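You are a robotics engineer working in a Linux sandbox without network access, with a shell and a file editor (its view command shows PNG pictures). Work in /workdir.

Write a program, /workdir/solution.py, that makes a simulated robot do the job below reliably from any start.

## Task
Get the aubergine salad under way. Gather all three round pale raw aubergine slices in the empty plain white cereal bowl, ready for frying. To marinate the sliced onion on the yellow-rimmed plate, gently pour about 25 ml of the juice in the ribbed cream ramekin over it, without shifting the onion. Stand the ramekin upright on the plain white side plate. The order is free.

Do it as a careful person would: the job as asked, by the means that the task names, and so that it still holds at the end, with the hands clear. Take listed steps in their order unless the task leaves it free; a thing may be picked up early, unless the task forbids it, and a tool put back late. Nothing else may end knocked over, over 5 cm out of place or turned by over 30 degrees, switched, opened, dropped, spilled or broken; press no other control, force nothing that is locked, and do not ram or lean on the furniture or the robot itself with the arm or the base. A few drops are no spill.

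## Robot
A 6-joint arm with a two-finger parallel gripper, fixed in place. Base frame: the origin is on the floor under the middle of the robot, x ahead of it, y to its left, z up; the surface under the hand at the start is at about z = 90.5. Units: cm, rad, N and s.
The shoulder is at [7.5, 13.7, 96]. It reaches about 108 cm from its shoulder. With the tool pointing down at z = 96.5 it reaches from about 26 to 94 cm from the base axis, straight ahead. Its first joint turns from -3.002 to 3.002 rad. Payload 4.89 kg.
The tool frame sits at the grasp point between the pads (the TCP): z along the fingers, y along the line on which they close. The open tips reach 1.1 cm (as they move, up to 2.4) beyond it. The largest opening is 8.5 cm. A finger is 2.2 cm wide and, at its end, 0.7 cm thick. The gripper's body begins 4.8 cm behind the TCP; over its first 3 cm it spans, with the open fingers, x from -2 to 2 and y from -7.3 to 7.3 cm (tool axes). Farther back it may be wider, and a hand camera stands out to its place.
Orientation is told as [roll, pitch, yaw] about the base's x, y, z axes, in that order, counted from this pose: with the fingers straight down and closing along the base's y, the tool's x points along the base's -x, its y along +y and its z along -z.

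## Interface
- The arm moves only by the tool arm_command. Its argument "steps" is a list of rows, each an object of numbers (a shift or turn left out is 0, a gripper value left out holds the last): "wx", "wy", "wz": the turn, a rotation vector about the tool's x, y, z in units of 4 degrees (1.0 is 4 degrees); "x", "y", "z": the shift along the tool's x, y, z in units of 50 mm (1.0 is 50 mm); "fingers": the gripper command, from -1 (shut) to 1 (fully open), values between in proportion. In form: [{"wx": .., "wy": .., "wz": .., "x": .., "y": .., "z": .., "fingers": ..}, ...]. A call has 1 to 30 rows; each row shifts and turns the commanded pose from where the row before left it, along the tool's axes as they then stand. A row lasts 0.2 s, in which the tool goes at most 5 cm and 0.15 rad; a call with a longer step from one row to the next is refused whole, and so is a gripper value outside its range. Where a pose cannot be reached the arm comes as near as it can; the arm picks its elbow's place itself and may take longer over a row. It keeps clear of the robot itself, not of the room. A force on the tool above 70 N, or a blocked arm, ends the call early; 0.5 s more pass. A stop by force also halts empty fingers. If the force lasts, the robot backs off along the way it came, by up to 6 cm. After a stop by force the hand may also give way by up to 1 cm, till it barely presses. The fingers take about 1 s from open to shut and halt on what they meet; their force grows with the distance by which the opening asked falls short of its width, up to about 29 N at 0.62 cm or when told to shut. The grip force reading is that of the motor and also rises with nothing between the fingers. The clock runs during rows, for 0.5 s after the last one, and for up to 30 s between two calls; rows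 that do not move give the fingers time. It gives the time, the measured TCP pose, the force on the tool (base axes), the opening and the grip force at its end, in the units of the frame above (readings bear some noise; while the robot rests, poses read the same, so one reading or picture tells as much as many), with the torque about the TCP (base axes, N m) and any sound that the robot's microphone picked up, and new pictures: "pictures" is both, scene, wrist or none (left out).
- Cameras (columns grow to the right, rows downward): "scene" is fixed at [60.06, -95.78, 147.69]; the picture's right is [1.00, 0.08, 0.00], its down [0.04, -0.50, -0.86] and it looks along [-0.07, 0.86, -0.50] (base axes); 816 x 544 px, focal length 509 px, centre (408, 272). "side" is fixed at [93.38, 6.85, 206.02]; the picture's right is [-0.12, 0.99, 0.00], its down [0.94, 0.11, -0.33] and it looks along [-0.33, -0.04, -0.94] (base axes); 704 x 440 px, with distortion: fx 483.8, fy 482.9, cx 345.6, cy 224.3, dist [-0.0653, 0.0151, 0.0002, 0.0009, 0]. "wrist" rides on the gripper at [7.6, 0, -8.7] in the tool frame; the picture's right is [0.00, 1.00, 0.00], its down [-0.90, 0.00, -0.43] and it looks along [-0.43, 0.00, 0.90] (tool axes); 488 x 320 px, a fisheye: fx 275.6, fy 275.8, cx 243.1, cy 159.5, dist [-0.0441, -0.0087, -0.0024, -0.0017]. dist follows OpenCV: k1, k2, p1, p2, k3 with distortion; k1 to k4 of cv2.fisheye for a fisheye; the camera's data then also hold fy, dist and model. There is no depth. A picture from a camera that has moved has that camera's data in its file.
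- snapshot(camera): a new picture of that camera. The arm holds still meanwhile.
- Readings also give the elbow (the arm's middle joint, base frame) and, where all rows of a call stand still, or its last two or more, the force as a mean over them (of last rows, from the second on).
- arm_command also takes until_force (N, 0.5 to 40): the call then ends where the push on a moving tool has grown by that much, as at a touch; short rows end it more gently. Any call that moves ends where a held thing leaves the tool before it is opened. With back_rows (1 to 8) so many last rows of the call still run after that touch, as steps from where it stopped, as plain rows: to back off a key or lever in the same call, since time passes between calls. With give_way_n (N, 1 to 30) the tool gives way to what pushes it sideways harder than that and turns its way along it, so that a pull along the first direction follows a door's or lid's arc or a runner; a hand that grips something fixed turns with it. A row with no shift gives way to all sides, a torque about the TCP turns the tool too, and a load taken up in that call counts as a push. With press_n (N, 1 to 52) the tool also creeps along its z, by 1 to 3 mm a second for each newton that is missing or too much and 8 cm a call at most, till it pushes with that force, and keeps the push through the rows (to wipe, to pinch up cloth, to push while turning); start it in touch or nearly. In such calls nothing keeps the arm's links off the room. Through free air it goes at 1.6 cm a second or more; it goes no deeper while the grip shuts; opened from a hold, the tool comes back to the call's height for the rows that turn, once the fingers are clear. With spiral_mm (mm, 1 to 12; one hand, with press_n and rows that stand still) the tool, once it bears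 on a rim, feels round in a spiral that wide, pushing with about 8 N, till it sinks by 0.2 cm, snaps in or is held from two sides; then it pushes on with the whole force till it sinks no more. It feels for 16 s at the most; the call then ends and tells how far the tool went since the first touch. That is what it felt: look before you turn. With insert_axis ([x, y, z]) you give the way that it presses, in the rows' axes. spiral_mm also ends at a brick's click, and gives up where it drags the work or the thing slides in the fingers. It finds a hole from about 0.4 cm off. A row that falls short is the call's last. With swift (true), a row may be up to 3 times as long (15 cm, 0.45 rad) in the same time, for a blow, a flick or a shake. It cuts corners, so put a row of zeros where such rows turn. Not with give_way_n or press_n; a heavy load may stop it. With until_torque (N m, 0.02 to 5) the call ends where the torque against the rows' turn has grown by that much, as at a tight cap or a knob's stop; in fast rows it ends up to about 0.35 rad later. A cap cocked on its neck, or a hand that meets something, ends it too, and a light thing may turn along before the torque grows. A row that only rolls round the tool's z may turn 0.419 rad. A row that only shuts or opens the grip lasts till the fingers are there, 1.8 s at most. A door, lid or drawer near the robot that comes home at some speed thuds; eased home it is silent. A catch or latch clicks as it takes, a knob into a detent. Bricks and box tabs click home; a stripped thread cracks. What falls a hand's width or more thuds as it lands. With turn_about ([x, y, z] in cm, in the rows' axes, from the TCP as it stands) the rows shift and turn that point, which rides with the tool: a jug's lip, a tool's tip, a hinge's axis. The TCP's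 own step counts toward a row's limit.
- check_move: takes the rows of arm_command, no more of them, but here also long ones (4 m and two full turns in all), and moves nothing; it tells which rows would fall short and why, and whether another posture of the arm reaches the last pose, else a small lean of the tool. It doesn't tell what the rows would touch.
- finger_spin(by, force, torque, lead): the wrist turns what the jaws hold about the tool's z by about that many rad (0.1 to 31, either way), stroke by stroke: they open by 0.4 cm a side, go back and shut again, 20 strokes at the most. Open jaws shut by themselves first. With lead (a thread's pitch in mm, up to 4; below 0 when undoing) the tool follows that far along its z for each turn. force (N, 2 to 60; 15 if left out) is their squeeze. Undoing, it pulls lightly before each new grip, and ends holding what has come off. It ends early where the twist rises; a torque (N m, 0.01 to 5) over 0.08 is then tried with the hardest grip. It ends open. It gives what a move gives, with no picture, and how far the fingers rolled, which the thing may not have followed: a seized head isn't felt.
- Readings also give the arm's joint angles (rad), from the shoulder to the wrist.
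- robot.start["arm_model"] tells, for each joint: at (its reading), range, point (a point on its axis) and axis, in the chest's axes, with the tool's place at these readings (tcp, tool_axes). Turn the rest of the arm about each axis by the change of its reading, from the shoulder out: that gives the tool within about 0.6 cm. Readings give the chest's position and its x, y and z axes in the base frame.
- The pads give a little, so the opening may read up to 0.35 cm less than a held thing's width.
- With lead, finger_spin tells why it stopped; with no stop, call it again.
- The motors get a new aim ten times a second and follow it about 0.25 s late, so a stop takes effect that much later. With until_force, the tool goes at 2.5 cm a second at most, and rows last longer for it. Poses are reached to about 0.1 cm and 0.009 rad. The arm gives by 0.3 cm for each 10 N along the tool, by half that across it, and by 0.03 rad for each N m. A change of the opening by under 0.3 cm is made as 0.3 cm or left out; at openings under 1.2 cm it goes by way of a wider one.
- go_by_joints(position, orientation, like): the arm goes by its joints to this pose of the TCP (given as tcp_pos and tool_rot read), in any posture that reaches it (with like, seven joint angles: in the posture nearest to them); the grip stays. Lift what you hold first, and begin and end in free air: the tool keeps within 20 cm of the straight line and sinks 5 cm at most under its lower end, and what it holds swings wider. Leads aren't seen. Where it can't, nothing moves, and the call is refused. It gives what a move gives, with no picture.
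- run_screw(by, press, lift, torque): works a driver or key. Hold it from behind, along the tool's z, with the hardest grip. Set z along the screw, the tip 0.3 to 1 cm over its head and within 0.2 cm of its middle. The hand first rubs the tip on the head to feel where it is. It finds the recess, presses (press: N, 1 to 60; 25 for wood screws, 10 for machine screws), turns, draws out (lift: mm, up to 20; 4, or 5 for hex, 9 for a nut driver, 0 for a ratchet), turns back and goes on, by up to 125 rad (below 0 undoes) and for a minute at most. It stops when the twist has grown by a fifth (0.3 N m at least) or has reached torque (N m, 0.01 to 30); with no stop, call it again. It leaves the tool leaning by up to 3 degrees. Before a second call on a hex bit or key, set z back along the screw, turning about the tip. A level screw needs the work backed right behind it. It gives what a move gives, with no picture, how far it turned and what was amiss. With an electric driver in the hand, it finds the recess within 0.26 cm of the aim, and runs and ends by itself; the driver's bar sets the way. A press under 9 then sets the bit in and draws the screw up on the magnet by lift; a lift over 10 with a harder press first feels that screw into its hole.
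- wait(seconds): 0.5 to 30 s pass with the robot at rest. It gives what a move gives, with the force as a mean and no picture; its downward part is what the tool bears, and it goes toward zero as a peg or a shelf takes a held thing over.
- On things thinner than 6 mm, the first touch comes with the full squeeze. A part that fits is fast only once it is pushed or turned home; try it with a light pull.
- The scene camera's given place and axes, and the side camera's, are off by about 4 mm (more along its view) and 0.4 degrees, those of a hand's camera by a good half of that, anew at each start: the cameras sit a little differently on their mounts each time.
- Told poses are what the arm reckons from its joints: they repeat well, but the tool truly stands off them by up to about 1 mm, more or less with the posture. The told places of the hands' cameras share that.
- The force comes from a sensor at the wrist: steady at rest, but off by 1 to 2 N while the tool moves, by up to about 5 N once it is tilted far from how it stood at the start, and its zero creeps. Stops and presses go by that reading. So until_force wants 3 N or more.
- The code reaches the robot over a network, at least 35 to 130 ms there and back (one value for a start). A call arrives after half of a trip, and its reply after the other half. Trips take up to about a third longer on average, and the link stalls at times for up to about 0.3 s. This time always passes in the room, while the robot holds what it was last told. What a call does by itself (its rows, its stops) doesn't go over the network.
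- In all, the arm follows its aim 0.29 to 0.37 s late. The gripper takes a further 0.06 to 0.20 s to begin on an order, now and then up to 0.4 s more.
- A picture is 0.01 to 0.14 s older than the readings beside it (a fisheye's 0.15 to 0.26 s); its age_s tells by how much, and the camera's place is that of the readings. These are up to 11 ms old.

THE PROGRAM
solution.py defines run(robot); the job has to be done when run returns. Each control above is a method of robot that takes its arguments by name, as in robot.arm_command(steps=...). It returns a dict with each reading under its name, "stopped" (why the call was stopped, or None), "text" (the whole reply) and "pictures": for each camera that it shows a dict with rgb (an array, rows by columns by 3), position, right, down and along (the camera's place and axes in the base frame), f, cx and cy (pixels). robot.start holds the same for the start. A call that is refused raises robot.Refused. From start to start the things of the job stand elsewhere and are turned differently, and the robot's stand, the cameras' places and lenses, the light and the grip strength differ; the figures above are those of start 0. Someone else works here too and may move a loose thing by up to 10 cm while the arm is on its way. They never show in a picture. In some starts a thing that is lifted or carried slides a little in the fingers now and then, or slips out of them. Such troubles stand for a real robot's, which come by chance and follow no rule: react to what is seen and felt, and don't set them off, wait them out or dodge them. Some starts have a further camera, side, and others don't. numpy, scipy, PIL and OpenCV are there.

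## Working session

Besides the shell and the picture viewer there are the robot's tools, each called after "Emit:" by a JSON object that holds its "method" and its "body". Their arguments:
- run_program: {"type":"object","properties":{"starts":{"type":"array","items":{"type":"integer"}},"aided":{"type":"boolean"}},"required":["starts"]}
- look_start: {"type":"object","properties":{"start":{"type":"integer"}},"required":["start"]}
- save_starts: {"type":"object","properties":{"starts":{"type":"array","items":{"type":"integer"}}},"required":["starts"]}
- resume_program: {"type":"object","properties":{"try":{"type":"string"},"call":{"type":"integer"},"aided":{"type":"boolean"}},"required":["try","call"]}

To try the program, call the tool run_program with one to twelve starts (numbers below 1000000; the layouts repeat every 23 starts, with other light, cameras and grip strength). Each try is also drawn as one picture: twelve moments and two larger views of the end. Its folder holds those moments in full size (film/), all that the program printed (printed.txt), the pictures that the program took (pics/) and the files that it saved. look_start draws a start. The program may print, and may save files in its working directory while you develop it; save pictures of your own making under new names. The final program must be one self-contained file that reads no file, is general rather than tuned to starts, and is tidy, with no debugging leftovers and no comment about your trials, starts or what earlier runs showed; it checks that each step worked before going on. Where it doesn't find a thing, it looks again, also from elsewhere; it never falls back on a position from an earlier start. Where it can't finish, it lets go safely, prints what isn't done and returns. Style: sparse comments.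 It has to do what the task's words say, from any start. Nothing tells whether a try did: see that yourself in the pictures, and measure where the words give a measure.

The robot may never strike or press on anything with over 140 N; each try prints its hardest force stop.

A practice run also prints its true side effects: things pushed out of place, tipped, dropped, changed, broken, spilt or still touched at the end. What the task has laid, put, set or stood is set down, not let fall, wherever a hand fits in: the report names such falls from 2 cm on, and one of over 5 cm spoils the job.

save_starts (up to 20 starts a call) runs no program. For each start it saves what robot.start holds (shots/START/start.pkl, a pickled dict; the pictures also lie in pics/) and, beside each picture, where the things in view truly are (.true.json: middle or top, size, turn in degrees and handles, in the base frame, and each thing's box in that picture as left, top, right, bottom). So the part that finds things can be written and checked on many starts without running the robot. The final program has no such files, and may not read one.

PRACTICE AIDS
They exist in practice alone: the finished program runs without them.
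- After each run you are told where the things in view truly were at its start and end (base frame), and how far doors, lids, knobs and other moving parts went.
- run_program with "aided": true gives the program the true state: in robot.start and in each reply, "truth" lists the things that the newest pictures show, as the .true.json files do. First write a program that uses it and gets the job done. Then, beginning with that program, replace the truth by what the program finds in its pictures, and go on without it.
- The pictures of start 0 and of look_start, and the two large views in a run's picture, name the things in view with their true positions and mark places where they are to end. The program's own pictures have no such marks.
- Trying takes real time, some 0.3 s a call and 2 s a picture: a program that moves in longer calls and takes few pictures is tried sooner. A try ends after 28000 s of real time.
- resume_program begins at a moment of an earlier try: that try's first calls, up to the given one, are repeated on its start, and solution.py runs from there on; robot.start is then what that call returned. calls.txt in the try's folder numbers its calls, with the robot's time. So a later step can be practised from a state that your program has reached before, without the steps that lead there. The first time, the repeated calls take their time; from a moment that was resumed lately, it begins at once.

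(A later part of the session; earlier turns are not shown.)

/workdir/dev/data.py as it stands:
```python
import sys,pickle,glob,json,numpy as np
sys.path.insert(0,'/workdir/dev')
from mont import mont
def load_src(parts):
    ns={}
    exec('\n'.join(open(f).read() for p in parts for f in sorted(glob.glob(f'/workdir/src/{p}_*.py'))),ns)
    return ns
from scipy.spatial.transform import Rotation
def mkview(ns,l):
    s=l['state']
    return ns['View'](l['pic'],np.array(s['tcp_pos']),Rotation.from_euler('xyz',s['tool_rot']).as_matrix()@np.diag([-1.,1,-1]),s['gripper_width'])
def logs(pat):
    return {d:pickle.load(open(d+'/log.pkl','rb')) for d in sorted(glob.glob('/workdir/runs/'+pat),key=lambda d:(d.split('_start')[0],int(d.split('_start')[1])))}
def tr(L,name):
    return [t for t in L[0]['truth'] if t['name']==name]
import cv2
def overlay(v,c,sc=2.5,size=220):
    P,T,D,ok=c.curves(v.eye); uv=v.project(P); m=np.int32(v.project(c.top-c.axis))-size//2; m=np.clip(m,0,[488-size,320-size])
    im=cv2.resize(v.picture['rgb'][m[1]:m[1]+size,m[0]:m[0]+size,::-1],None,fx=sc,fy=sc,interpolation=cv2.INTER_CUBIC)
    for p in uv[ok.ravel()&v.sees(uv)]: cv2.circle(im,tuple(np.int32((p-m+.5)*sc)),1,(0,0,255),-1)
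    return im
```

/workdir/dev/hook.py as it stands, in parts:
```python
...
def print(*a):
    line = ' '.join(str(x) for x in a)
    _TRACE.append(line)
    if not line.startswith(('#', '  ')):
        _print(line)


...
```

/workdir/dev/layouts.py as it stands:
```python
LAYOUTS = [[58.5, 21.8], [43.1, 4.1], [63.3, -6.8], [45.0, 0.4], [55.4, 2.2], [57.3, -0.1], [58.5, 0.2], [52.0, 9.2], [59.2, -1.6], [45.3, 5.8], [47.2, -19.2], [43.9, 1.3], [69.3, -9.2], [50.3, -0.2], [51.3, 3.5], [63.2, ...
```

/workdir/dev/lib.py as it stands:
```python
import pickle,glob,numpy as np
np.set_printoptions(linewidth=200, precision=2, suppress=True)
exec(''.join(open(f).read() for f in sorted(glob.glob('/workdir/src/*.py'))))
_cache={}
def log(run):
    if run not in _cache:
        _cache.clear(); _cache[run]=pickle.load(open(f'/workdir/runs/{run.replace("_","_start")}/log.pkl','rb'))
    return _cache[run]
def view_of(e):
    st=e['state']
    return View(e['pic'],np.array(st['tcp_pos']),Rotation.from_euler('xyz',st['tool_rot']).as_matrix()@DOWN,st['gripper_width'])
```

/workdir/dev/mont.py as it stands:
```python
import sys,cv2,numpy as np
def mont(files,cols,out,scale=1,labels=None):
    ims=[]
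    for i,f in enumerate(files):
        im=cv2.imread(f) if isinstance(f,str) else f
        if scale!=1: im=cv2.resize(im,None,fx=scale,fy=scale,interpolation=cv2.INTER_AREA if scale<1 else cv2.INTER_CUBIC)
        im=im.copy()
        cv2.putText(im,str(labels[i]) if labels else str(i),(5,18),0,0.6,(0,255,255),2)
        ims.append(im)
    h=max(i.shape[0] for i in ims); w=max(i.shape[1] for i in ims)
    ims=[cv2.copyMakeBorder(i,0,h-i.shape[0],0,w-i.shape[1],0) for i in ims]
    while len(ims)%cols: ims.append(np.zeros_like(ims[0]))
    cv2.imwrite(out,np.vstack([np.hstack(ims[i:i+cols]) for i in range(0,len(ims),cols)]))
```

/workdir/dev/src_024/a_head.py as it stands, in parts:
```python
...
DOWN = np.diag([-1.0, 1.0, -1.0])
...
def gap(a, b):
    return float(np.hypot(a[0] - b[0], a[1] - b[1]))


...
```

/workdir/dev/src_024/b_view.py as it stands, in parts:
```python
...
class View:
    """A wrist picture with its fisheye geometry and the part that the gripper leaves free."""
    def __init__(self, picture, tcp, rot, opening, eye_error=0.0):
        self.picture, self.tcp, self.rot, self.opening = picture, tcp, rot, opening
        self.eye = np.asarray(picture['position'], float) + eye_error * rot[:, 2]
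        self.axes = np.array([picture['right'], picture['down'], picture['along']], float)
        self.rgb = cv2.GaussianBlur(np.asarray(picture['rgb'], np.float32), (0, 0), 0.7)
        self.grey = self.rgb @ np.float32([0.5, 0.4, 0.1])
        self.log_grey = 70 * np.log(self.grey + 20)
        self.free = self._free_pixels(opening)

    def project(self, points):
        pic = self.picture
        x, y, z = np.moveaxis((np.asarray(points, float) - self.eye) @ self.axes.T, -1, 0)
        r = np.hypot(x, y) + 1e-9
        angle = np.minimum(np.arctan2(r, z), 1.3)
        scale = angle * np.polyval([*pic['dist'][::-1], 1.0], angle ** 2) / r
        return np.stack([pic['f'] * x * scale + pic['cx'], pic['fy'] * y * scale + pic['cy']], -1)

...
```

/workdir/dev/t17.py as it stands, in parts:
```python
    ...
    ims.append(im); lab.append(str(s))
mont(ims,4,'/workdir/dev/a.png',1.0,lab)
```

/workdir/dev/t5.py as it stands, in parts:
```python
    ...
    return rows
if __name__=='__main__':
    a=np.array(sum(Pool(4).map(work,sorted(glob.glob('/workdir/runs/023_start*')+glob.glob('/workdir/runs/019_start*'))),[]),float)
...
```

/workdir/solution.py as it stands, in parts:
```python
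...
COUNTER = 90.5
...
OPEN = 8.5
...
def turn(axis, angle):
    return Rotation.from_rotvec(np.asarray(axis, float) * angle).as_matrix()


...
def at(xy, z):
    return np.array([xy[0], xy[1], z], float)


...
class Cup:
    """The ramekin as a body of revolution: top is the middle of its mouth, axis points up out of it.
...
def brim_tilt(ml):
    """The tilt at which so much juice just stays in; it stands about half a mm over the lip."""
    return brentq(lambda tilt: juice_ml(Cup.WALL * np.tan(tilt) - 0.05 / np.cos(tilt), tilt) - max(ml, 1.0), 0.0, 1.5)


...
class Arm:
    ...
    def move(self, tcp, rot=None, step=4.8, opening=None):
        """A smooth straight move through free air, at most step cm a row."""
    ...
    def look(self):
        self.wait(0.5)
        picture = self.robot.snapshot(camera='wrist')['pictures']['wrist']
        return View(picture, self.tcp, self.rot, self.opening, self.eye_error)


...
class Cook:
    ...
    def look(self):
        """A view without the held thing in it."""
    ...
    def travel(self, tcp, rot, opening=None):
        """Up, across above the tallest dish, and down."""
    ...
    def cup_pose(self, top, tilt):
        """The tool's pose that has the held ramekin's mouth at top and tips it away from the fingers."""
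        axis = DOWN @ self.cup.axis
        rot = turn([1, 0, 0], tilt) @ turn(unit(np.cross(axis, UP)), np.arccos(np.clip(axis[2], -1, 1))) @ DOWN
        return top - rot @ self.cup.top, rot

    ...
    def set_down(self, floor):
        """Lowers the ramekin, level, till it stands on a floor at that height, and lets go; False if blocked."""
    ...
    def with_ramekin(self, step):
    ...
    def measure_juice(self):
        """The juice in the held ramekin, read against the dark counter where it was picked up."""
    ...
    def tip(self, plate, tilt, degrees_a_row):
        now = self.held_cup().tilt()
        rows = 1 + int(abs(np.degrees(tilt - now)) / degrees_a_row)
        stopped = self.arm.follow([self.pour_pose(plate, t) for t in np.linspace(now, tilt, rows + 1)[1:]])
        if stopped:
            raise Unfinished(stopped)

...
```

View /workdir/runs/027_start291357/film.png

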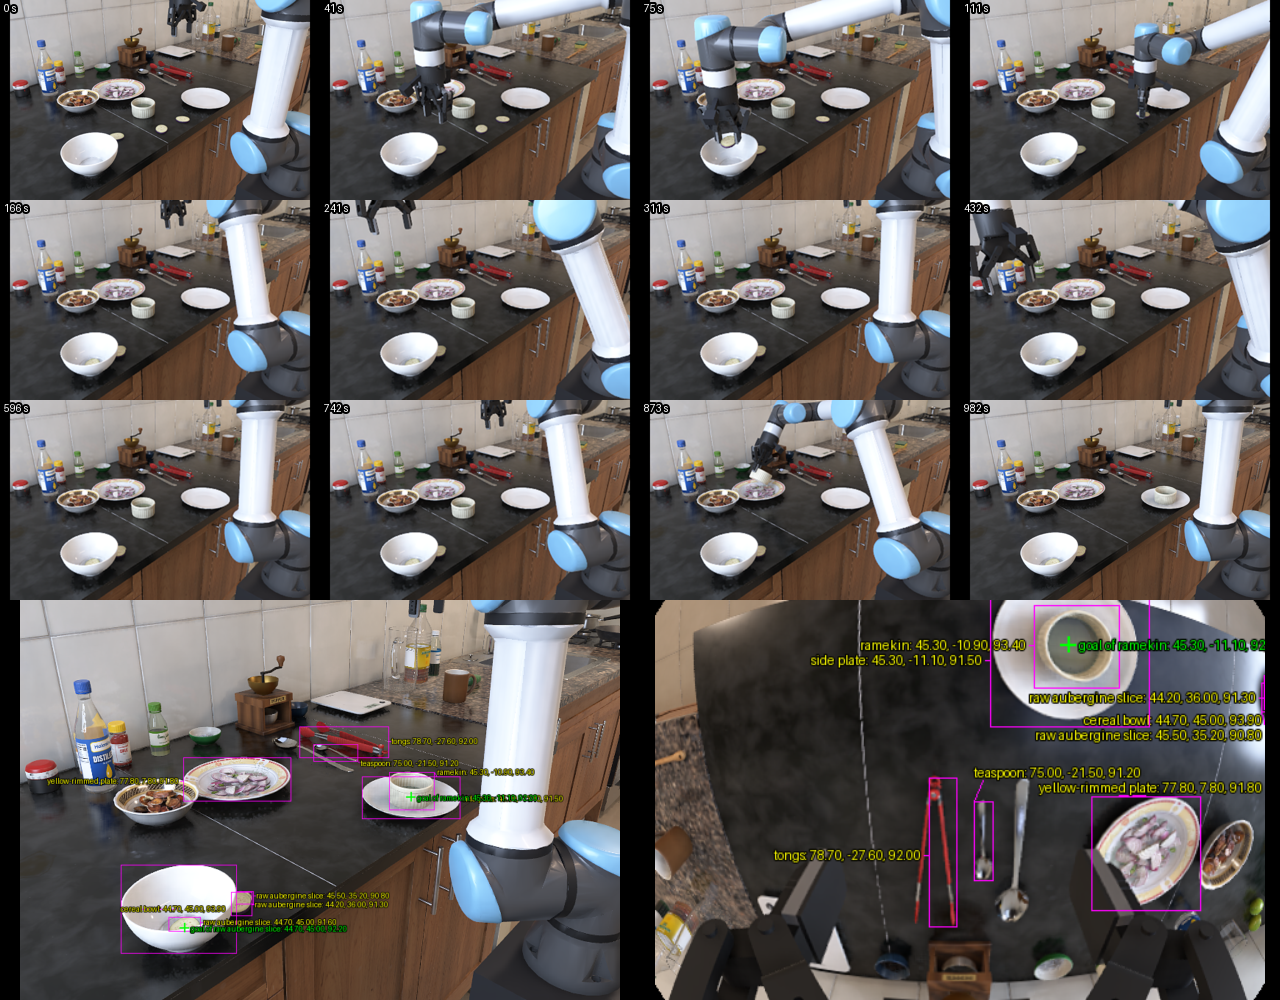

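```bash
cd /workdir/dev && cat > t18.py <<'EOF'
from lib import *
from mont import mont
import sys,json
def pics(run):
    out=[]
    for f in sorted(glob.glob(f'/workdir/runs/{run.replace("_","_start")}/pics/*_wrist.json')):
        p=json.load(open(f)); p['rgb']=cv2.imread(f[:-4]+'png')[...,::-1]
        out.append((f.split('/')[-1][:3],p))
    return out
def plan(p,plate,xr=(-9,8),yr=(-9,9),cell=0.045,z=91.9):
    x,y=np.meshgrid(np.arange(*xr,cell),np.arange(*yr,cell),indexing='ij')
    P=np.stack([x+plate[0],y+plate[1],0*x+z],-1)
    v=View(p,np.zeros(3),DOWN,1.0)
    return cv2.remap(p['rgb'][...,::-1].copy(),np.float32(v.project(P)),None,cv2.INTER_CUBIC)
if __name__=='__main__':
    ims=[];lab=[]
    for run,plate in (('027_13577',(77.8,7.8)),('027_35791',(77.8,2.8)),('027_2003',(82.8,2.8))):
        near=[(n,p) for n,p in pics(run) if gap(p['position'],plate)<22 and p['position'][2]<115 and p['position'][0]>plate[0]-12]
        print(run,[n for n,_ in near])
        pick=[near[i] for i in np.linspace(1,len(near)-1,5).round().astype(int)]
        for n,p in pick: ims.append(plan(p,plate)); lab.append(run[4:]+' '+n)
    mont(ims,5,'/workdir/dev/a.png',1.0,lab)
EOF
python3 t18.py
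```

```text
027_13577 ['144', '147', '151', '156', '161', '166', '180', '184', '187', '190', '194', '197']
027_35791 ['144', '147', '151', '156', '161', '166']
027_2003 ['216', '220', '223', '228', '232', '237', '251', '254', '258', '261', '264', '267']
```

View /workdir/dev/a.png

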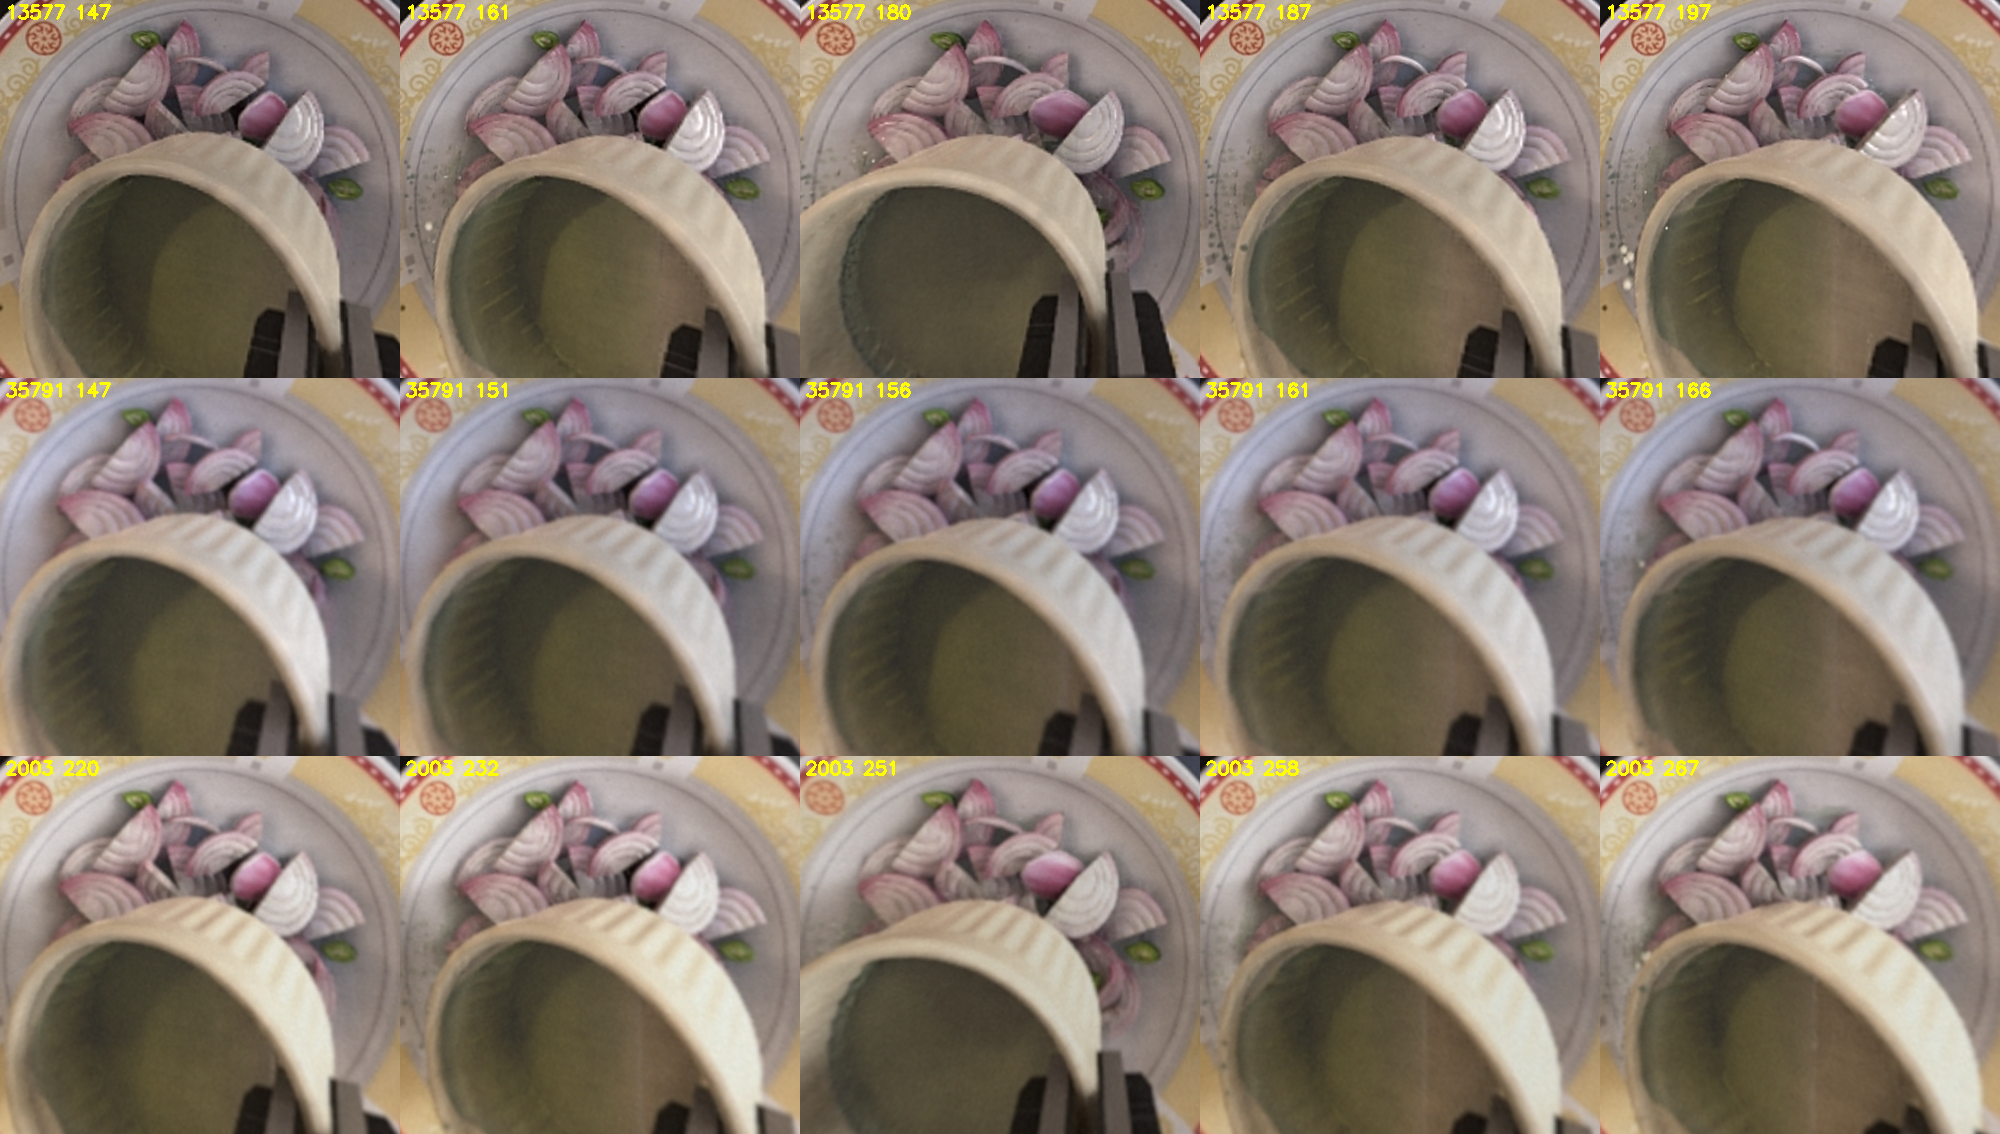

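```bash
cd /workdir/dev && python3 - <<'EOF'
from lib import *
L=log('018_3')
for e in L[-1:]:
    for t in e['truth']: print(t)
print([len(e['truth']) for e in L])
import json
print(open(glob.glob('/workdir/shots/*/pics/*wrist.true.json')[0]).read()[:600] if glob.glob('/workdir/shots/*/pics/*wrist.true.json') else glob.glob('/workdir/shots/0/*'))
EOF
cat onion.py | head -40; for r in 012 013 014 017; do echo == $r; for d in ../runs/${r}_*; do echo -n "$(basename $d): "; tail -1 $d/printed.txt | cut -c1-100; done; done
```

```text
{'name': 'raw aubergine slice', 'centre': [39.6, 28.0, 90.8], 'size': [5.2, 4.2, 0.6], 'yaw': 49.0, 'tilt': 0, 'foot_top_z': [90.5, 91.1]}
{'name': 'cereal bowl', 'centre': [57.9, 41.4, 93.9], 'size': [15.0, 14.8, 6.8], 'yaw': -72.0, 'tilt': 0, 'foot_top_z': [90.5, 97.3]}
{'name': 'raw aubergine slice', 'centre': [58.1, 4.4, 90.8], 'size': [5.2, 4.1, 0.6], 'yaw': 160.0, 'tilt': 0, 'foot_top_z': [90.5, 91.1]}
{'name': 'raw aubergine slice', 'centre': [42.8, 16.9, 90.8], 'size': [5.1, 4.1, 0.6], 'yaw': 163.0, 'tilt': 0, 'foot_top_z': [90.5, 91.1]}
{'name': 'ramekin', 'centre': [75.7, -15.1, 103.6], 'size': [9.0, 8.8, 4.6], 'yaw': 158.0, 'tilt': 2, 'foot_top_z': [101.2, 106.0]}
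{'name': 'yellow-rimmed plate', 'centre': [77.8, 2.8, 91.8], 'size': [23.2, 23.2, 2.6], 'yaw': -90.0, 'tilt': 0, 'foot_top_z': [90.5, 93.1]}
{'name': 'side plate', 'centre': [49.2, -35.6, 91.5], 'size': [20.0, 19.7, 2.0], 'yaw': 8.0, 'tilt': 0, 'foot_top_z': [90.5, 92.5]}
{'name': 'onion heart', 'centre': [77.7, -1.4, 92.2], 'size': [1.6, 0.8, 0.5], 'yaw': -101.0, 'tilt': 27, 'foot_top_z': [91.7, 92.8]}
{'name': 'inner onion layer', 'centre': [78.0, -1.6, 92.1], 'size': [2.6, 1.4, 0.5], 'yaw': -101.0, 'tilt': 27, 'foot_top_z': [91.3, 92.9]}
{'name': 'inner onion layer', 'centre': [75.5, -1.3, 92.1], 'size': [2.6, 1.4, 0.4], 'yaw': 42.0, 'tilt': 5, 'foot_top_z': [91.7, 92.4]}
{'name': 'middle onion layer', 'centre': [78.1, -1.7, 92.0], 'size': [3.3, 1.8, 0.5], 'yaw': -101.0, 'tilt': 27, 'foot_top_z': [91.1, 92.9]}
{'name': 'outer onion layer', 'centre': [78.3, -1.8, 91.9], 'size': [4.1, 2.2, 0.5], 'yaw': -101.0, 'tilt': 27, 'foot_top_z': [90.8, 93.0]}
{'name': 'inner onion layer', 'centre': [73.9, -2.1, 91.4], 'size': [2.3, 0.8, 0.4], 'yaw': 126.0, 'tilt': 9, 'foot_top_z': [91.1, 91.7]}
{'name': 'middle onion layer', 'centre': [73.8, -2.1, 91.5], 'size': [3.0, 1.1, 0.4], 'yaw': 126.0, 'tilt': 9, 'foot_top_z': [91.1, 91.8]}
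{'name': 'outer onion layer', 'centre': [73.6, -2.1, 91.5], 'size': [3.8, 1.4, 0.4], 'yaw': 126.0, 'tilt': 9, 'foot_top_z': [91.1, 91.9]}
{'name': 'middle onion layer', 'centre': [75.5, -1.0, 92.1], 'size': [3.5, 1.9, 0.4], 'yaw': 42.0, 'tilt': 5, 'foot_top_z': [91.7, 92.5]}
[16, 16, 16, 16, 16, 16, 16, 16, 16, 16, 16, 16, 16, 16, 16, 16, 16]
{"time_s": 0.0, "things": [{"name": "raw aubergine slice", "centre": [39.6, 28.0, 90.8], "size": [5.2, 4.2, 0.6], "yaw": 49.0, "tilt": 0, "foot_top_z": [90.5, 91.1], "box": [175, 138, 205, 165]}, {"name": "cereal bowl", "centre": [57.9, 41.4, 93.9], "size": [15.0, 14.8, 6.8], "yaw": -72.0, "tilt": 0, "foot_top_z": [90.5, 97.3], "box": [228, 221, 316, 288]}, {"name": "raw aubergine slice", "centre": [58.1, 4.4, 90.8], "size": [5.2, 4.1, 0.6], "yaw": 160.0, "tilt": 0, "foot_top_z": [90.5, 91.1], "box": [87, 221, 105, 241]}, {"name": "raw aubergine slice", "centre": [42.8, 16.9, 90.8], "size": [5
from data import *
np.set_printoptions(linewidth=200,precision=2,suppress=True)
for pat in sys.argv[1:]:
  for d,L in logs(pat).items():
    tracks=[]
    for i,l in enumerate(L):
        for t in l['truth'] or []:
            if 'size' in t and any(w in t['name'] for w in ('onion','chilli')) and 'peel' not in t['name'] and 'plate' not in t['name']:
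                c=np.array(t['centre']); 
                cand=[k for k in tracks if k[0]['name']==t['name'] and k[0]['size']==t['size']]
                cand=[k for k in cand if k[-1]['i']!=i and np.linalg.norm(np.array(k[-1]['centre'])-c)<2.5]
                t=dict(t,i=i,t=l['state']['time_s'],tag=l['tag'])
                if cand: min(cand,key=lambda k:np.linalg.norm(np.array(k[-1]['centre'])-c)).append(t)
                else: tracks.append([t])
    pours=[l['state']['time_s'] for l in L if l['tag']=='pour']
    if not pours: continue
    both=[k for k in tracks if k[0]['t']<=pours[0] and k[-1]['t']>pours[0]]
    print(d.split('/')[-1],'tracks',len(tracks),'across',len(both),'pour at',pours)
    for k in tracks:
        mv=np.linalg.norm(np.array(k[-1]['centre'])-k[0]['centre']); dt=abs(k[-1].get('tilt',0)-k[0].get('tilt',0)); dy=abs((k[-1].get('yaw',0)-k[0].get('yaw',0)+180)%360-180)
        if mv>0.25 or dt>3 or dy>5:
            print('  ',k[0]['name'][:14],' -> '.join(f"[{t['t']:.0f}s {t['centre']} y{t.get('yaw')} t{t.get('tilt')}]" for t in (k[0],k[-1])))
== 012
012_start0: slow plate [82.83  2.84] had 61.2 poured 23.9
012_start1: high plate [77.66  2.96] had 63.5 poured 24.7
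012_start10: bare plate [77.79 -2.25] had 55.3 poured 24.4
012_start11: far plate [78.01  3.08] had 54.1 poured 18.8
012_start2: bare plate [83.26  2.73] had 60.7 poured 22.4
012_start3: far plate [77.98  2.74] had 65.9 poured 25.2
012_start4: slow plate [83.06  2.62] had 67.3 poured 27.1
012_start5: high plate [82.52  2.96] had 64.6 poured 24.7
012_start6: bare plate [82.89 -2.52] had 67.4 poured 24.8
012_start7: far plate [77.63  7.82] had 62.2 poured 21.9
012_start8: slow plate [82.72  2.86] had 65.7 poured 22.0
012_start9: high plate [77.91  7.57] had 68.4 poured 24.9
== 013
013_start0: A.25 plate [82.82  2.84] had 61.3 poured 20.8
013_start1: A.6 plate [77.7   2.93] had 64.2 poured 24.8
013_start10: B.25 plate [77.79 -2.23] had 54.6 poured 21.5
013_start11: C.12 plate [78.01  3.06] had 54.1 poured 21.0
013_start2: B.25 plate [83.25  2.74] had 60.2 poured 22.0
013_start3: C.12 plate [77.96  2.75] had 65.8 poured 28.4
013_start4: A.25 plate [83.06  2.64] had 67.0 poured 25.5
013_start5: A.6 plate [82.51  2.99] had 64.3 poured 23.2
013_start6: B.25 plate [82.89 -2.53] had 67.8 poured 25.0
013_start7: C.12 plate [77.64  7.83] had 62.0 poured 25.2
013_start8: A.25 plate [82.72  2.89] had 66.0 poured 26.3
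013_start9: A.6 plate [77.89  7.56] had 68.3 poured 23.7
== 014
014_start12: E.1 plate [87.65 -1.86] had 68.6 poured 22.2
014_start13: C.1 plate [87.86  2.87] had 66.6 poured 26.8
014_start14: B.1 plate [82.9   3.07] had 64.4 poured 25.5
014_start15: A.06 plate [82.94 -2.2 ] had 66.9 poured 26.9
014_start16: E.1 plate [77.62  7.7 ] had 69.1 poured 27.5
014_start17: C.1 plate [87.52  2.54] had 65.1 poured 25.2
014_start18: B.1 plate [87.93 -2.02] had 54.6 poured 22.9
014_start19: A.06 plate [78.06  7.87] had 63.0 poured 23.1
014_start20: E.1 plate [77.54  2.73] had 71.8 poured 25.4
014_start21: C.1 plate [82.83  3.17] had 62.8 poured 23.7
014_start22: B.1 plate [77.81 -2.23] had 72.7 poured 21.5
014_start26: A.06 plate [77.83  2.99] had 64.4 poured 25.8
== 017
017_start0: -4.8,-3.6/0.1/3.3 plate [82.82  2.75] had 69.3 poured 24.6
017_start1: -3.7,-3.6/0.1/3.3 plate [77.65  2.82] had 72.4 poured 27.5
017_start10: -3.1,-3.2/0.1/3.3 plate [77.76 -2.38] had 61.3 poured 22.4
017_start11: -0.7,-4.3/0.1/3.3 plate [78.1   2.96] had 61.1 poured 20.5
017_start2: -2.5,-3.6/0.1/3.3 plate [83.11  2.68] had 67.5 poured 20.7
017_start3: -1.3,-3.6/0.1/3.3 plate [78.05  2.7 ] had 74.5 poured 29.7
017_start4: -0.1,-3.6/0.1/3.3 plate [83.05  2.61] had 75.3 poured 30.4
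017_start5: <run_path>.Unfinished: the onion plate cannot be made out from close by
017_start6: -3.7,-2.7/0.1/3.3 plate [82.89 -2.59] had 76.3 poured 24.5
017_start7: -2.5,-2.7/0.1/3.3 plate [77.59  7.67] had 69.5 poured 24.6
017_start8: -1.3,-2.7/0.1/3.3 plate [82.76  2.78] had 73.8 poured 22.2
017_start9: -0.1,-2.7/0.1/3.3 plate [77.89  7.5 ] had 76.8 poured 24.7
```

```bash
cd /workdir && cp solution.py dev/solution_027.py && cat > dev/scan.py <<'EOF'


def scan(robot, arm, plate, grid=(-6, -2, 2, 6)):
    found = []
    arm.move(at(plate + [0, 0], 106), DOWN, opening=OPEN)
    for a, i in enumerate(grid):
        for j in grid[::1 if a % 2 else -1]:
            arm.move(at(plate + [i + 3, j], 97.5), DOWN)
            r = robot.snapshot(camera='wrist')
            for t in r['truth']:
                if gap(t['centre'], plate) < 10 and 'plate' not in t['name'] and t['name'] != 'ramekin':
                    t = dict(t, centre=[round(t['centre'][0] - plate[0], 1), round(t['centre'][1] - plate[1], 1), t['centre'][2]])
                    if t not in found:
                        found.append(t)
    arm.move(at(plate + [3, 0], 101), DOWN)
    arm.look()
    return found
EOF
cat > dev/x9.py <<'EOF'


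def _run(robot):
    cook = Cook(robot)
    plate = [np.array(t['centre'][:2]) for t in robot.snapshot(camera='wrist')['truth'] if t['name'] == 'yellow-rimmed plate'][0]
    found = scan(robot, cook.arm, plate)
    _pickle.dump((plate, found), open('heap.pkl', 'wb'))
    print(len(found))
EOF
cat src/*.py dev/hook.py dev/scan.py dev/x9.py > solution.py; tail -1 runs/027_start2003/calls.txt runs/027_start35791/calls.txt 2>/dev/null || for s in 2003 35791; do tail -n1 runs/027_start$s/calls.txt; done
```

```text
272 465.5 s arm_command
160 268.4 s arm_command
```

Emit:
{"method": "run_program", "body": {"starts": [35791], "aided": true}}

```text
start 35791: the program ran to its end; ended at 27 s after 37 calls; force stops 0; side effects: none; picture: runs/028_start35791/film.png
truly, at the start (base frame, cm): raw aubergine slice middle [39.6, 28.0, 90.8], turned 49.0 degrees; cereal bowl middle [57.9, 41.4, 93.9], turned -72.0 degrees; raw aubergine slice middle [58.1, 4.4, 90.8], turned 160.0 degrees; raw aubergine slice middle [42.8, 16.9, 90.8], turned 163.0 degrees; ramekin middle [45.0, 0.4, 92.8], turned 151.0 degrees; yellow-rimmed plate middle [77.8, 2.8, 91.8], turned -90.0 degrees; side plate middle [49.2, -35.6, 91.5], turned 8.0 degrees
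truly, at the end (base frame, cm): raw aubergine slice middle [39.6, 28.0, 90.8], turned 49.0 degrees; cereal bowl middle [57.9, 41.4, 93.9], turned -72.0 degrees; raw aubergine slice middle [58.1, 4.4, 90.8], turned 160.0 degrees; raw aubergine slice middle [42.8, 16.9, 90.8], turned 163.0 degrees; ramekin middle [45.0, 0.4, 92.8], turned 151.0 degrees; yellow-rimmed plate middle [77.8, 2.8, 91.8], turned -90.0 degrees; side plate middle [49.2, -35.6, 91.5], turned 8.0 degrees; outer onion layer middle [80.5, 3.3, 92.8], turned 96.0 degrees; middle onion layer middle [80.6, 3.2, 92.8], turned 96.0 degrees; inner onion layer middle [80.8, 3.2, 92.7], turned 96.0 degrees; inner onion layer middle [81.6, 3.2, 92.2], turned -6.0 degrees; onion heart middle [81.4, 3.0, 92.2], turned -6.0 degrees; middle onion layer middle [81.7, 3.4, 92.2], turned -6.0 degrees; inner onion layer middle [78.2, 4.4, 92.7], turned 19.0 degrees; onion heart middle [78.1, 4.1, 92.6], turned 19.0 degrees; outer onion layer middle [81.8, 3.5, 92.2], turned -6.0 degrees
80
```

Emit:
{"method": "resume_program", "body": {"try": "027_start35791", "call": 160, "aided": true}}

```text
start 35791: the program ran to its end; ended at 295 s after 37 calls; force stops 0; side effects: onion sliver tipped; picture: runs/029_start35791/film.png
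truly, at the start (base frame, cm): raw aubergine slice middle [39.6, 28.0, 90.8], turned 49.0 degrees; cereal bowl middle [57.9, 41.4, 93.9], turned -72.0 degrees; raw aubergine slice middle [58.1, 4.4, 90.8], turned 160.0 degrees; raw aubergine slice middle [42.8, 16.9, 90.8], turned 163.0 degrees; ramekin middle [45.0, 0.4, 92.8], turned 151.0 degrees; yellow-rimmed plate middle [77.8, 2.8, 91.8], turned -90.0 degrees; side plate middle [49.2, -35.6, 91.5], turned 8.0 degrees
truly, at the end (base frame, cm): raw aubergine slice middle [55.6, 33.5, 92.7], turned 48.0 degrees; cereal bowl middle [55.8, 33.8, 93.9], turned -71.0 degrees; raw aubergine slice middle [55.5, 33.9, 91.6], turned 159.0 degrees; raw aubergine slice middle [55.4, 33.7, 92.1], turned 161.0 degrees; ramekin middle [49.2, -35.6, 93.4], turned 147.0 degrees; yellow-rimmed plate middle [77.8, 2.8, 91.8], turned -90.0 degrees; side plate middle [49.2, -35.6, 91.5], turned 8.0 degrees; outer onion layer middle [80.8, 3.1, 92.3], turned 95.0 degrees; middle onion layer middle [81.0, 3.1, 92.3], turned 95.0 degrees; inner onion layer middle [81.1, 3.1, 92.3], turned 95.0 degrees; onion heart middle [79.3, 3.2, 92.3], turned -148.0 degrees; inner onion layer middle [78.2, 4.3, 92.6], turned 18.0 degrees; onion heart middle [78.2, 4.0, 92.6], turned 18.0 degrees; middle onion layer middle [78.3, 4.6, 92.6], turned 18.0 degrees; inner onion layer middle [79.3, 3.0, 92.2], turned -148.0 degrees; outer onion layer middle [78.3, 4.8, 92.6], turned 18.0 degrees
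truly, parts that move: top drawer slides from 0 (shut) to 475 (open) mm: 0 at the start, 0 to 0 on the way, 0 at the end
79
```

```bash
cd /workdir/dev && cp ../runs/028_start35791/heap.pkl heap0.pkl && cat > heapcmp.py <<'EOF'
import pickle,sys,glob,numpy as np
from scipy.optimize import linear_sum_assignment
base=pickle.load(open('/workdir/dev/heap0.pkl','rb'))[1]
def compare(found):
    C=np.array([[np.linalg.norm(np.subtract(a['centre'],b['centre']))+(0 if a['name']==b['name'] and np.allclose(a['size'],b['size'],atol=0.11) else 50) for b in found] for a in base])
    i,j=linear_sum_assignment(np.minimum(C,6))
    out=[]
    for a,b in zip(i,j):
        if C[a,b]<6:
            A,B=base[a],found[b]
            out.append((a,C[a,b],B.get('tilt',0)-A.get('tilt',0),(B.get('yaw',0)-A.get('yaw',0)+180)%360-180,B))
    return out,[base[a] for a in range(len(base)) if a not in [o[0] for o in out]],[found[b] for b in range(len(found)) if not any(o[4] is found[b] for o in out)]
def short(t): return f"{t['name'][:12]}{[float(c) for c in t['centre']]} s{t['size']} y{t.get('yaw')} t{t.get('tilt')}"
if __name__=='__main__':
    if len(sys.argv)==1:
        for n,t in enumerate(base):
            if 'layer' not in t['name'] and 'heart' not in t['name'] or 'outer' in t['name']: print(n,short(t),t['foot_top_z'])
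    for pat in sys.argv[1:]:
        for d in sorted(glob.glob(f'/workdir/runs/{pat}*/heap.pkl')):
            o,miss,extra=compare(pickle.load(open(d,'rb'))[1])
            print(d.split('/')[-2],open(d.replace('heap.pkl','printed.txt')).read().strip().split('\n')[-1][:80])
            for a,mv,dt,dy,B in o:
                if (mv>0.45 or abs(dt)>9 or abs(dy)>14) and not any(w in B['name'] for w in ('inner','middle','heart')): print(f"   {a} {short(base[a])} moved {mv:.1f} dt {dt} dy {dy:.0f}")
            if miss: print('   unseen',[short(t) for t in miss if not any(w in t['name'] for w in ('inner','middle','heart'))])
            if extra: print('   extra',[short(t) for t in extra if not any(w in t['name'] for w in ('inner','middle','heart'))])
EOF
python3 heapcmp.py; python3 heapcmp.py 029; cat > t19.py <<'EOF'
from t18 import *
ims=[]
for run in sys.argv[1:]:
    plate=pickle.load(open(f'/workdir/runs/{run.replace("_","_start")}/heap.pkl','rb'))[0]
    im=plan(log(run)[-1]['pic'],plate,(-9,9),(-9,9),0.022,92.0)
    for k in range(-8,9,2):
        p=int((k+9)/0.022); cv2.putText(im,str(k),(p-6,im.shape[0]-6),0,0.5,(255,0,0),1); cv2.putText(im,str(k),(2,p+4),0,0.5,(255,0,0),1)
        for m in range(-8,9,2): cv2.circle(im,(p,int((m+9)/0.022)),2,(255,0,0),-1)
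    ims.append(im)
mont(ims,2,'/workdir/dev/a.png',1.0,sys.argv[1:])
EOF
python3 t19.py 028_35791 029_35791
```

```text
0 outer onion [-2.6, 4.1, 92.2] s[4.1, 2.1, 0.4] y-47.0 t18 [91.2, 93.1]
4 outer onion [-1.9, 5.6, 91.5] s[3.8, 2.3, 0.4] y95.0 t9 [91.0, 92.0]
8 red onion pi[-3.5, 2.7, 92.1] s[3.2, 2.3, 0.6] y-123.0 t40 [90.8, 93.5]
15 outer onion [-1.4, 1.5, 92.1] s[3.0, 1.6, 0.4] y163.0 t7 [91.8, 92.5]
16 outer onion [-1.0, -0.4, 92.8] s[4.4, 2.4, 0.4] y-64.0 t6 [92.4, 93.3]
17 outer onion [-2.4, -3.5, 92.1] s[4.5, 2.4, 0.4] y41.0 t4 [91.8, 92.5]
19 outer onion [-3.0, -1.5, 91.9] s[3.2, 1.8, 0.5] y-160.0 t30 [90.7, 93.0]
28 outer onion [-4.2, -4.9, 91.5] s[3.8, 1.4, 0.4] y126.0 t9 [91.1, 91.9]
31 outer onion [0.4, -4.6, 91.9] s[4.1, 2.2, 0.5] y-99.0 t28 [90.8, 93.0]
35 green chilli[1.6, -3.9, 91.3] s[1.4, 0.8, 0.4] y-97.0 t0 [91.1, 91.5]
36 outer onion [2.7, 0.5, 92.8] s[2.0, 1.3, 0.4] y96.0 t14 [92.3, 93.3]
39 green chilli[0.3, -2.1, 91.9] s[1.5, 0.9, 0.4] y-149.0 t48 [91.3, 92.5]
42 outer onion [0.5, 2.1, 92.7] s[4.6, 2.2, 0.4] y19.0 t7 [92.2, 93.2]
46 onion sliver[1.1, 4.6, 92.1] s[2.7, 0.8, 0.3] y-40.0 t18 [91.5, 92.6]
47 outer onion [0.5, 4.5, 91.7] s[3.8, 2.4, 0.4] y10.0 t18 [91.0, 92.4]
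48 green chilli[1.0, 4.0, 91.9] s[1.6, 1.0, 0.4] y-62.0 t18 [91.5, 92.4]
50 green chilli[-0.2, 6.5, 91.5] s[1.7, 0.9, 0.4] y-103.0 t13 [91.1, 91.8]
51 outer onion [2.1, 5.6, 91.4] s[3.4, 1.6, 0.3] y-20.0 t7 [91.1, 91.6]
54 onion sliver[2.7, 4.8, 91.6] s[2.1, 0.5, 0.4] y-53.0 t79 [91.1, 92.1]
56 red onion pi[3.4, 3.0, 91.4] s[3.1, 2.2, 0.6] y-121.0 t3 [91.0, 91.8]
57 onion sliver[6.0, 2.2, 91.5] s[2.9, 0.6, 0.3] y-1.0 t14 [91.0, 91.9]
58 outer onion [4.0, 0.7, 92.2] s[3.1, 1.8, 0.4] y-6.0 t14 [91.6, 92.9]
61 onion sliver[5.5, 0.0, 92.2] s[3.1, 0.5, 0.3] y-10.0 t14 [91.7, 92.7]
63 onion sliver[5.3, -1.3, 91.7] s[2.9, 0.6, 0.3] y100.0 t44 [90.9, 92.4]
64 green chilli[3.7, -1.5, 91.7] s[1.4, 0.7, 0.4] y-76.0 t7 [91.4, 92.0]
65 onion sliver[3.5, -3.6, 91.6] s[3.1, 0.9, 0.3] y-135.0 t30 [90.9, 92.3]
66 outer onion [6.9, -2.5, 91.8] s[3.8, 1.8, 0.3] y-134.0 t21 [91.1, 92.6]
68 outer onion [2.5, -3.0, 91.7] s[3.2, 1.6, 0.4] y-72.0 t3 [91.4, 92.0]
72 outer onion [3.8, -2.4, 91.3] s[3.2, 1.9, 0.3] y140.0 t1 [91.1, 91.5]
76 outer onion [6.3, 1.0, 91.6] s[3.9, 2.3, 0.3] y-41.0 t11 [91.1, 92.1]
029_start35791 79
   8 red onion pi[-3.5, 2.7, 92.1] s[3.2, 2.3, 0.6] y-123.0 t40 moved 0.2 dt -11 dy -1
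   36 outer onion [2.7, 0.5, 92.8] s[2.0, 1.3, 0.4] y96.0 t14 moved 0.6 dt 9 dy -1
   39 green chilli[0.3, -2.1, 91.9] s[1.5, 0.9, 0.4] y-149.0 t48 moved 0.5 dt -16 dy 2
   58 outer onion [4.0, 0.7, 92.2] s[3.1, 1.8, 0.4] y-6.0 t14 moved 0.2 dt 12 dy 0
   61 onion sliver[5.5, 0.0, 92.2] s[3.1, 0.5, 0.3] y-10.0 t14 moved 0.2 dt 30 dy -5
   63 onion sliver[5.3, -1.3, 91.7] s[2.9, 0.6, 0.3] y100.0 t44 moved 0.1 dt 22 dy -6
   64 green chilli[3.7, -1.5, 91.7] s[1.4, 0.7, 0.4] y-76.0 t7 moved 0.2 dt -6 dy -18
   65 onion sliver[3.5, -3.6, 91.6] s[3.1, 0.9, 0.3] y-135.0 t30 moved 0.1 dt -13 dy 3
   unseen ['green chilli[1.6, -3.9, 91.3] s[1.4, 0.8, 0.4] y-97.0 t0', 'outer onion [3.8, -2.4, 91.3] s[3.2, 1.9, 0.3] y140.0 t1']
   extra []
```

View /workdir/dev/a.png

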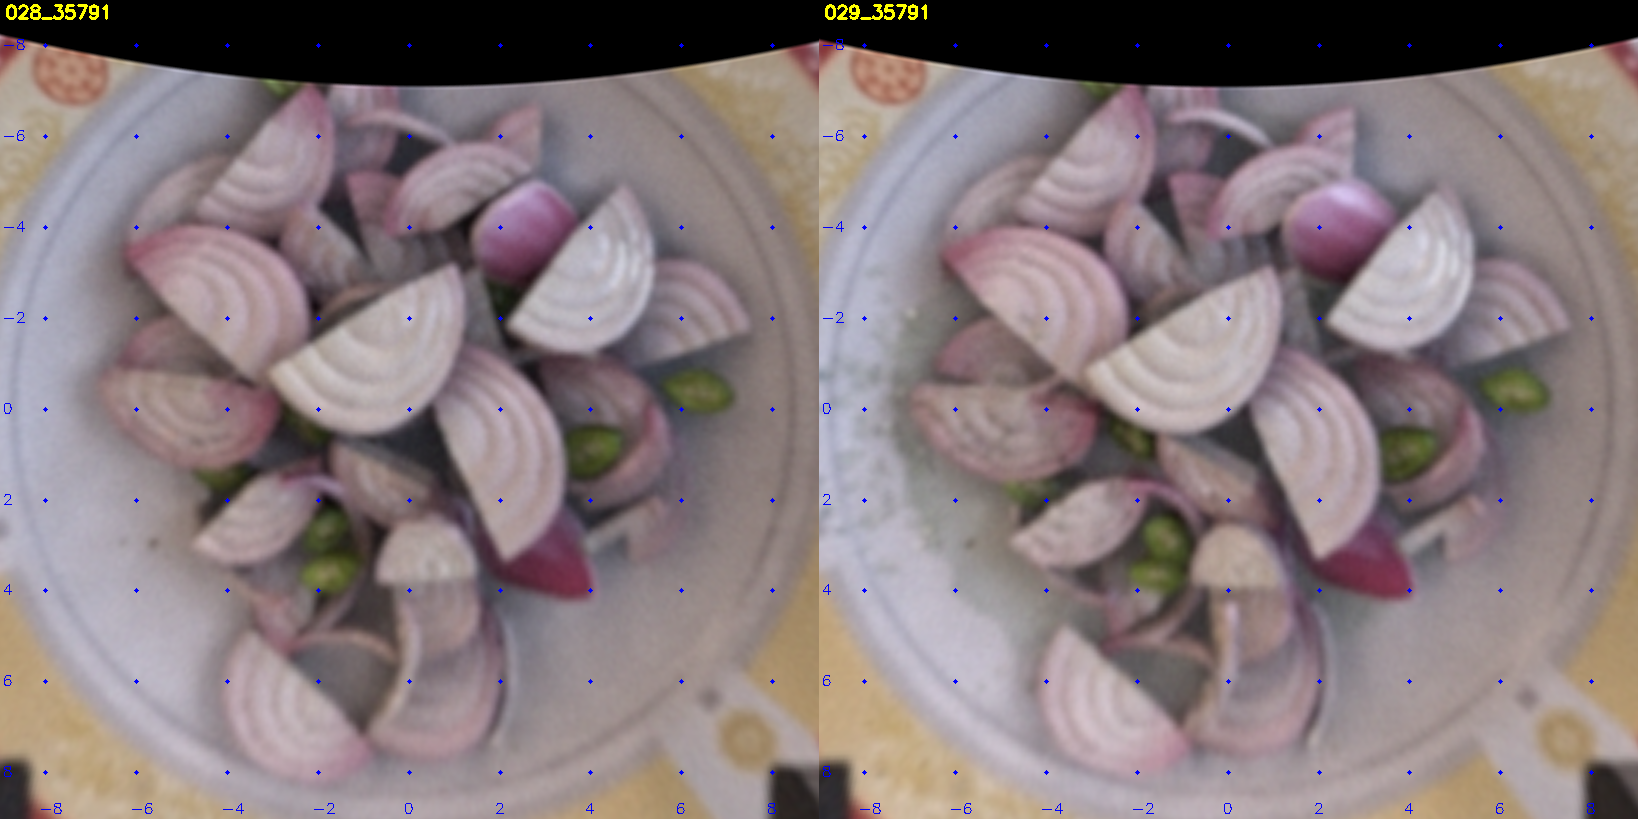

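```bash
cd /workdir && cat > dev/scan.py <<'EOF'


SCAN = [(-6.5, -2.5), (-5.8, 0.5), (-4, 2.7), (-2.2, 1.8), (0.4, 5.2), (2.9, 4.2), (6, 1.3), (5.3, -1.0), (3.2, 0.4), (3.2, -2.0), (3.3, -4.2), (1.4, -4.0),
        (0.3, -2.0), (-2.6, -4.3), (-3.5, -1.5)]


def scan(robot, arm, plate):
    found = []
    arm.move(at(arm.tcp, 106), DOWN, opening=OPEN)
    arm.move(at(plate + [0, 0], 106), DOWN)
    for xy in SCAN:
        arm.move(at(plate + xy, 95.6), DOWN)
        r = robot.snapshot(camera='wrist')
        for t in r['truth']:
            if gap(t['centre'], plate) < 10 and 'plate' not in t['name'] and t['name'] != 'ramekin':
                t = dict(t, centre=[round(t['centre'][0] - plate[0], 1), round(t['centre'][1] - plate[1], 1), t['centre'][2]])
                if t not in found:
                    found.append(t)
    arm.move(at(plate + [1, 0], 103), DOWN)
    arm.look()
    arm.move(at(plate + [-30, 0], 120), DOWN)
    _pickle.dump((plate, found), open('heap.pkl', 'wb'))
    return found
EOF
cat > dev/x10.py <<'EOF'


def _run(robot):
    cook = Cook(robot)
    arm = cook.arm
    for t in robot.start['truth']:
        kind = {'ramekin': 'ramekin', 'yellow-rimmed plate': 'onion plate', 'cereal bowl': 'bowl', 'side plate': 'side plate'}.get(t['name'])
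        if kind:
            cook.dishes[kind] = np.array(t['centre'][:2])
    layout = int(np.argmin([gap(cook.dishes['ramekin'], xy) for xy in LAYOUTS]))
    variant = VARIANTS[layout % len(VARIANTS)]
    plate = cook.dishes['onion plate'].copy()
    note = []

    def job():
        x, y, z, pace, wait = variant

        def pose(plate, tilt):
            foot = at(plate + [x, y], COUNTER + z + 1.5 * max(0.0, 1 - tilt / 0.45))
            return cook.cup_pose(foot + turn([1, 0, 0], tilt) @ [0.0, Cup.FOOT, Cup.FOOT_DEPTH], tilt)
        cook.pour_pose = pose
        left = cook.measure_juice()
        begin, end = brim_tilt(left), brim_tilt(left - 25)
        cook.travel(*pose(plate, 0.0))
        cook.tip(plate, begin - 0.11, 2.0)
        cook.tip(plate, begin - 0.05, 0.4)
        cook.tip(plate, end, pace)
        if wait:
            arm.wait(wait)
        cook.tip(plate, 0.0, 2.5)
        note.append(round(left - cook.measure_juice(), 1))
        cook.set_down(COUNTER)
    if variant:
        cook.with_ramekin(job)
    scan(robot, arm, plate)
    print(variant, note)
EOF
cat > dev/v.py <<'EOF'
VARIANTS = [None, (0.7, -3.7, 3.3, 0.08, 1), (0.7, -3.7, 3.3, 0.25, 1), (0.7, -3.7, 3.3, 0.6, 1), (0.7, -3.7, 3.3, 1.2, 1), (0.7, -6.0, 3.3, 0.08, 1),
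            (0.7, -6.0, 3.3, 0.6, 1), (0.7, -3.7, 3.3, 0.04, 1), (0.7, -3.7, 3.3, 0.25, 1), (0.7, -3.7, 3.3, 0.6, 1), (-1.0, -0.2, 3.6, 0.08, 1), (-1.0, -0.2, 3.6, 0.4, 1)]
EOF
head -c 300 dev/layouts.py; cat src/*.py dev/hook.py dev/layouts.py dev/v.py dev/scan.py dev/x10.py > solution.py
```

```text
LAYOUTS = [[58.5, 21.8], [43.1, 4.1], [63.3, -6.8], [45.0, 0.4], [55.4, 2.2], [57.3, -0.1], [58.5, 0.2], [52.0, 9.2], [59.2, -1.6], [45.3, 5.8], [47.2, -19.2], [43.9, 1.3], [69.3, -9.2], [50.3, -0.2], [51.3, 3.5], [63.2, -7.4], [56.9, 13.3], [68.5, 9.0], [52.5, -6.0], [45.2, 11.5], [43.7, 1.0], [46.
```

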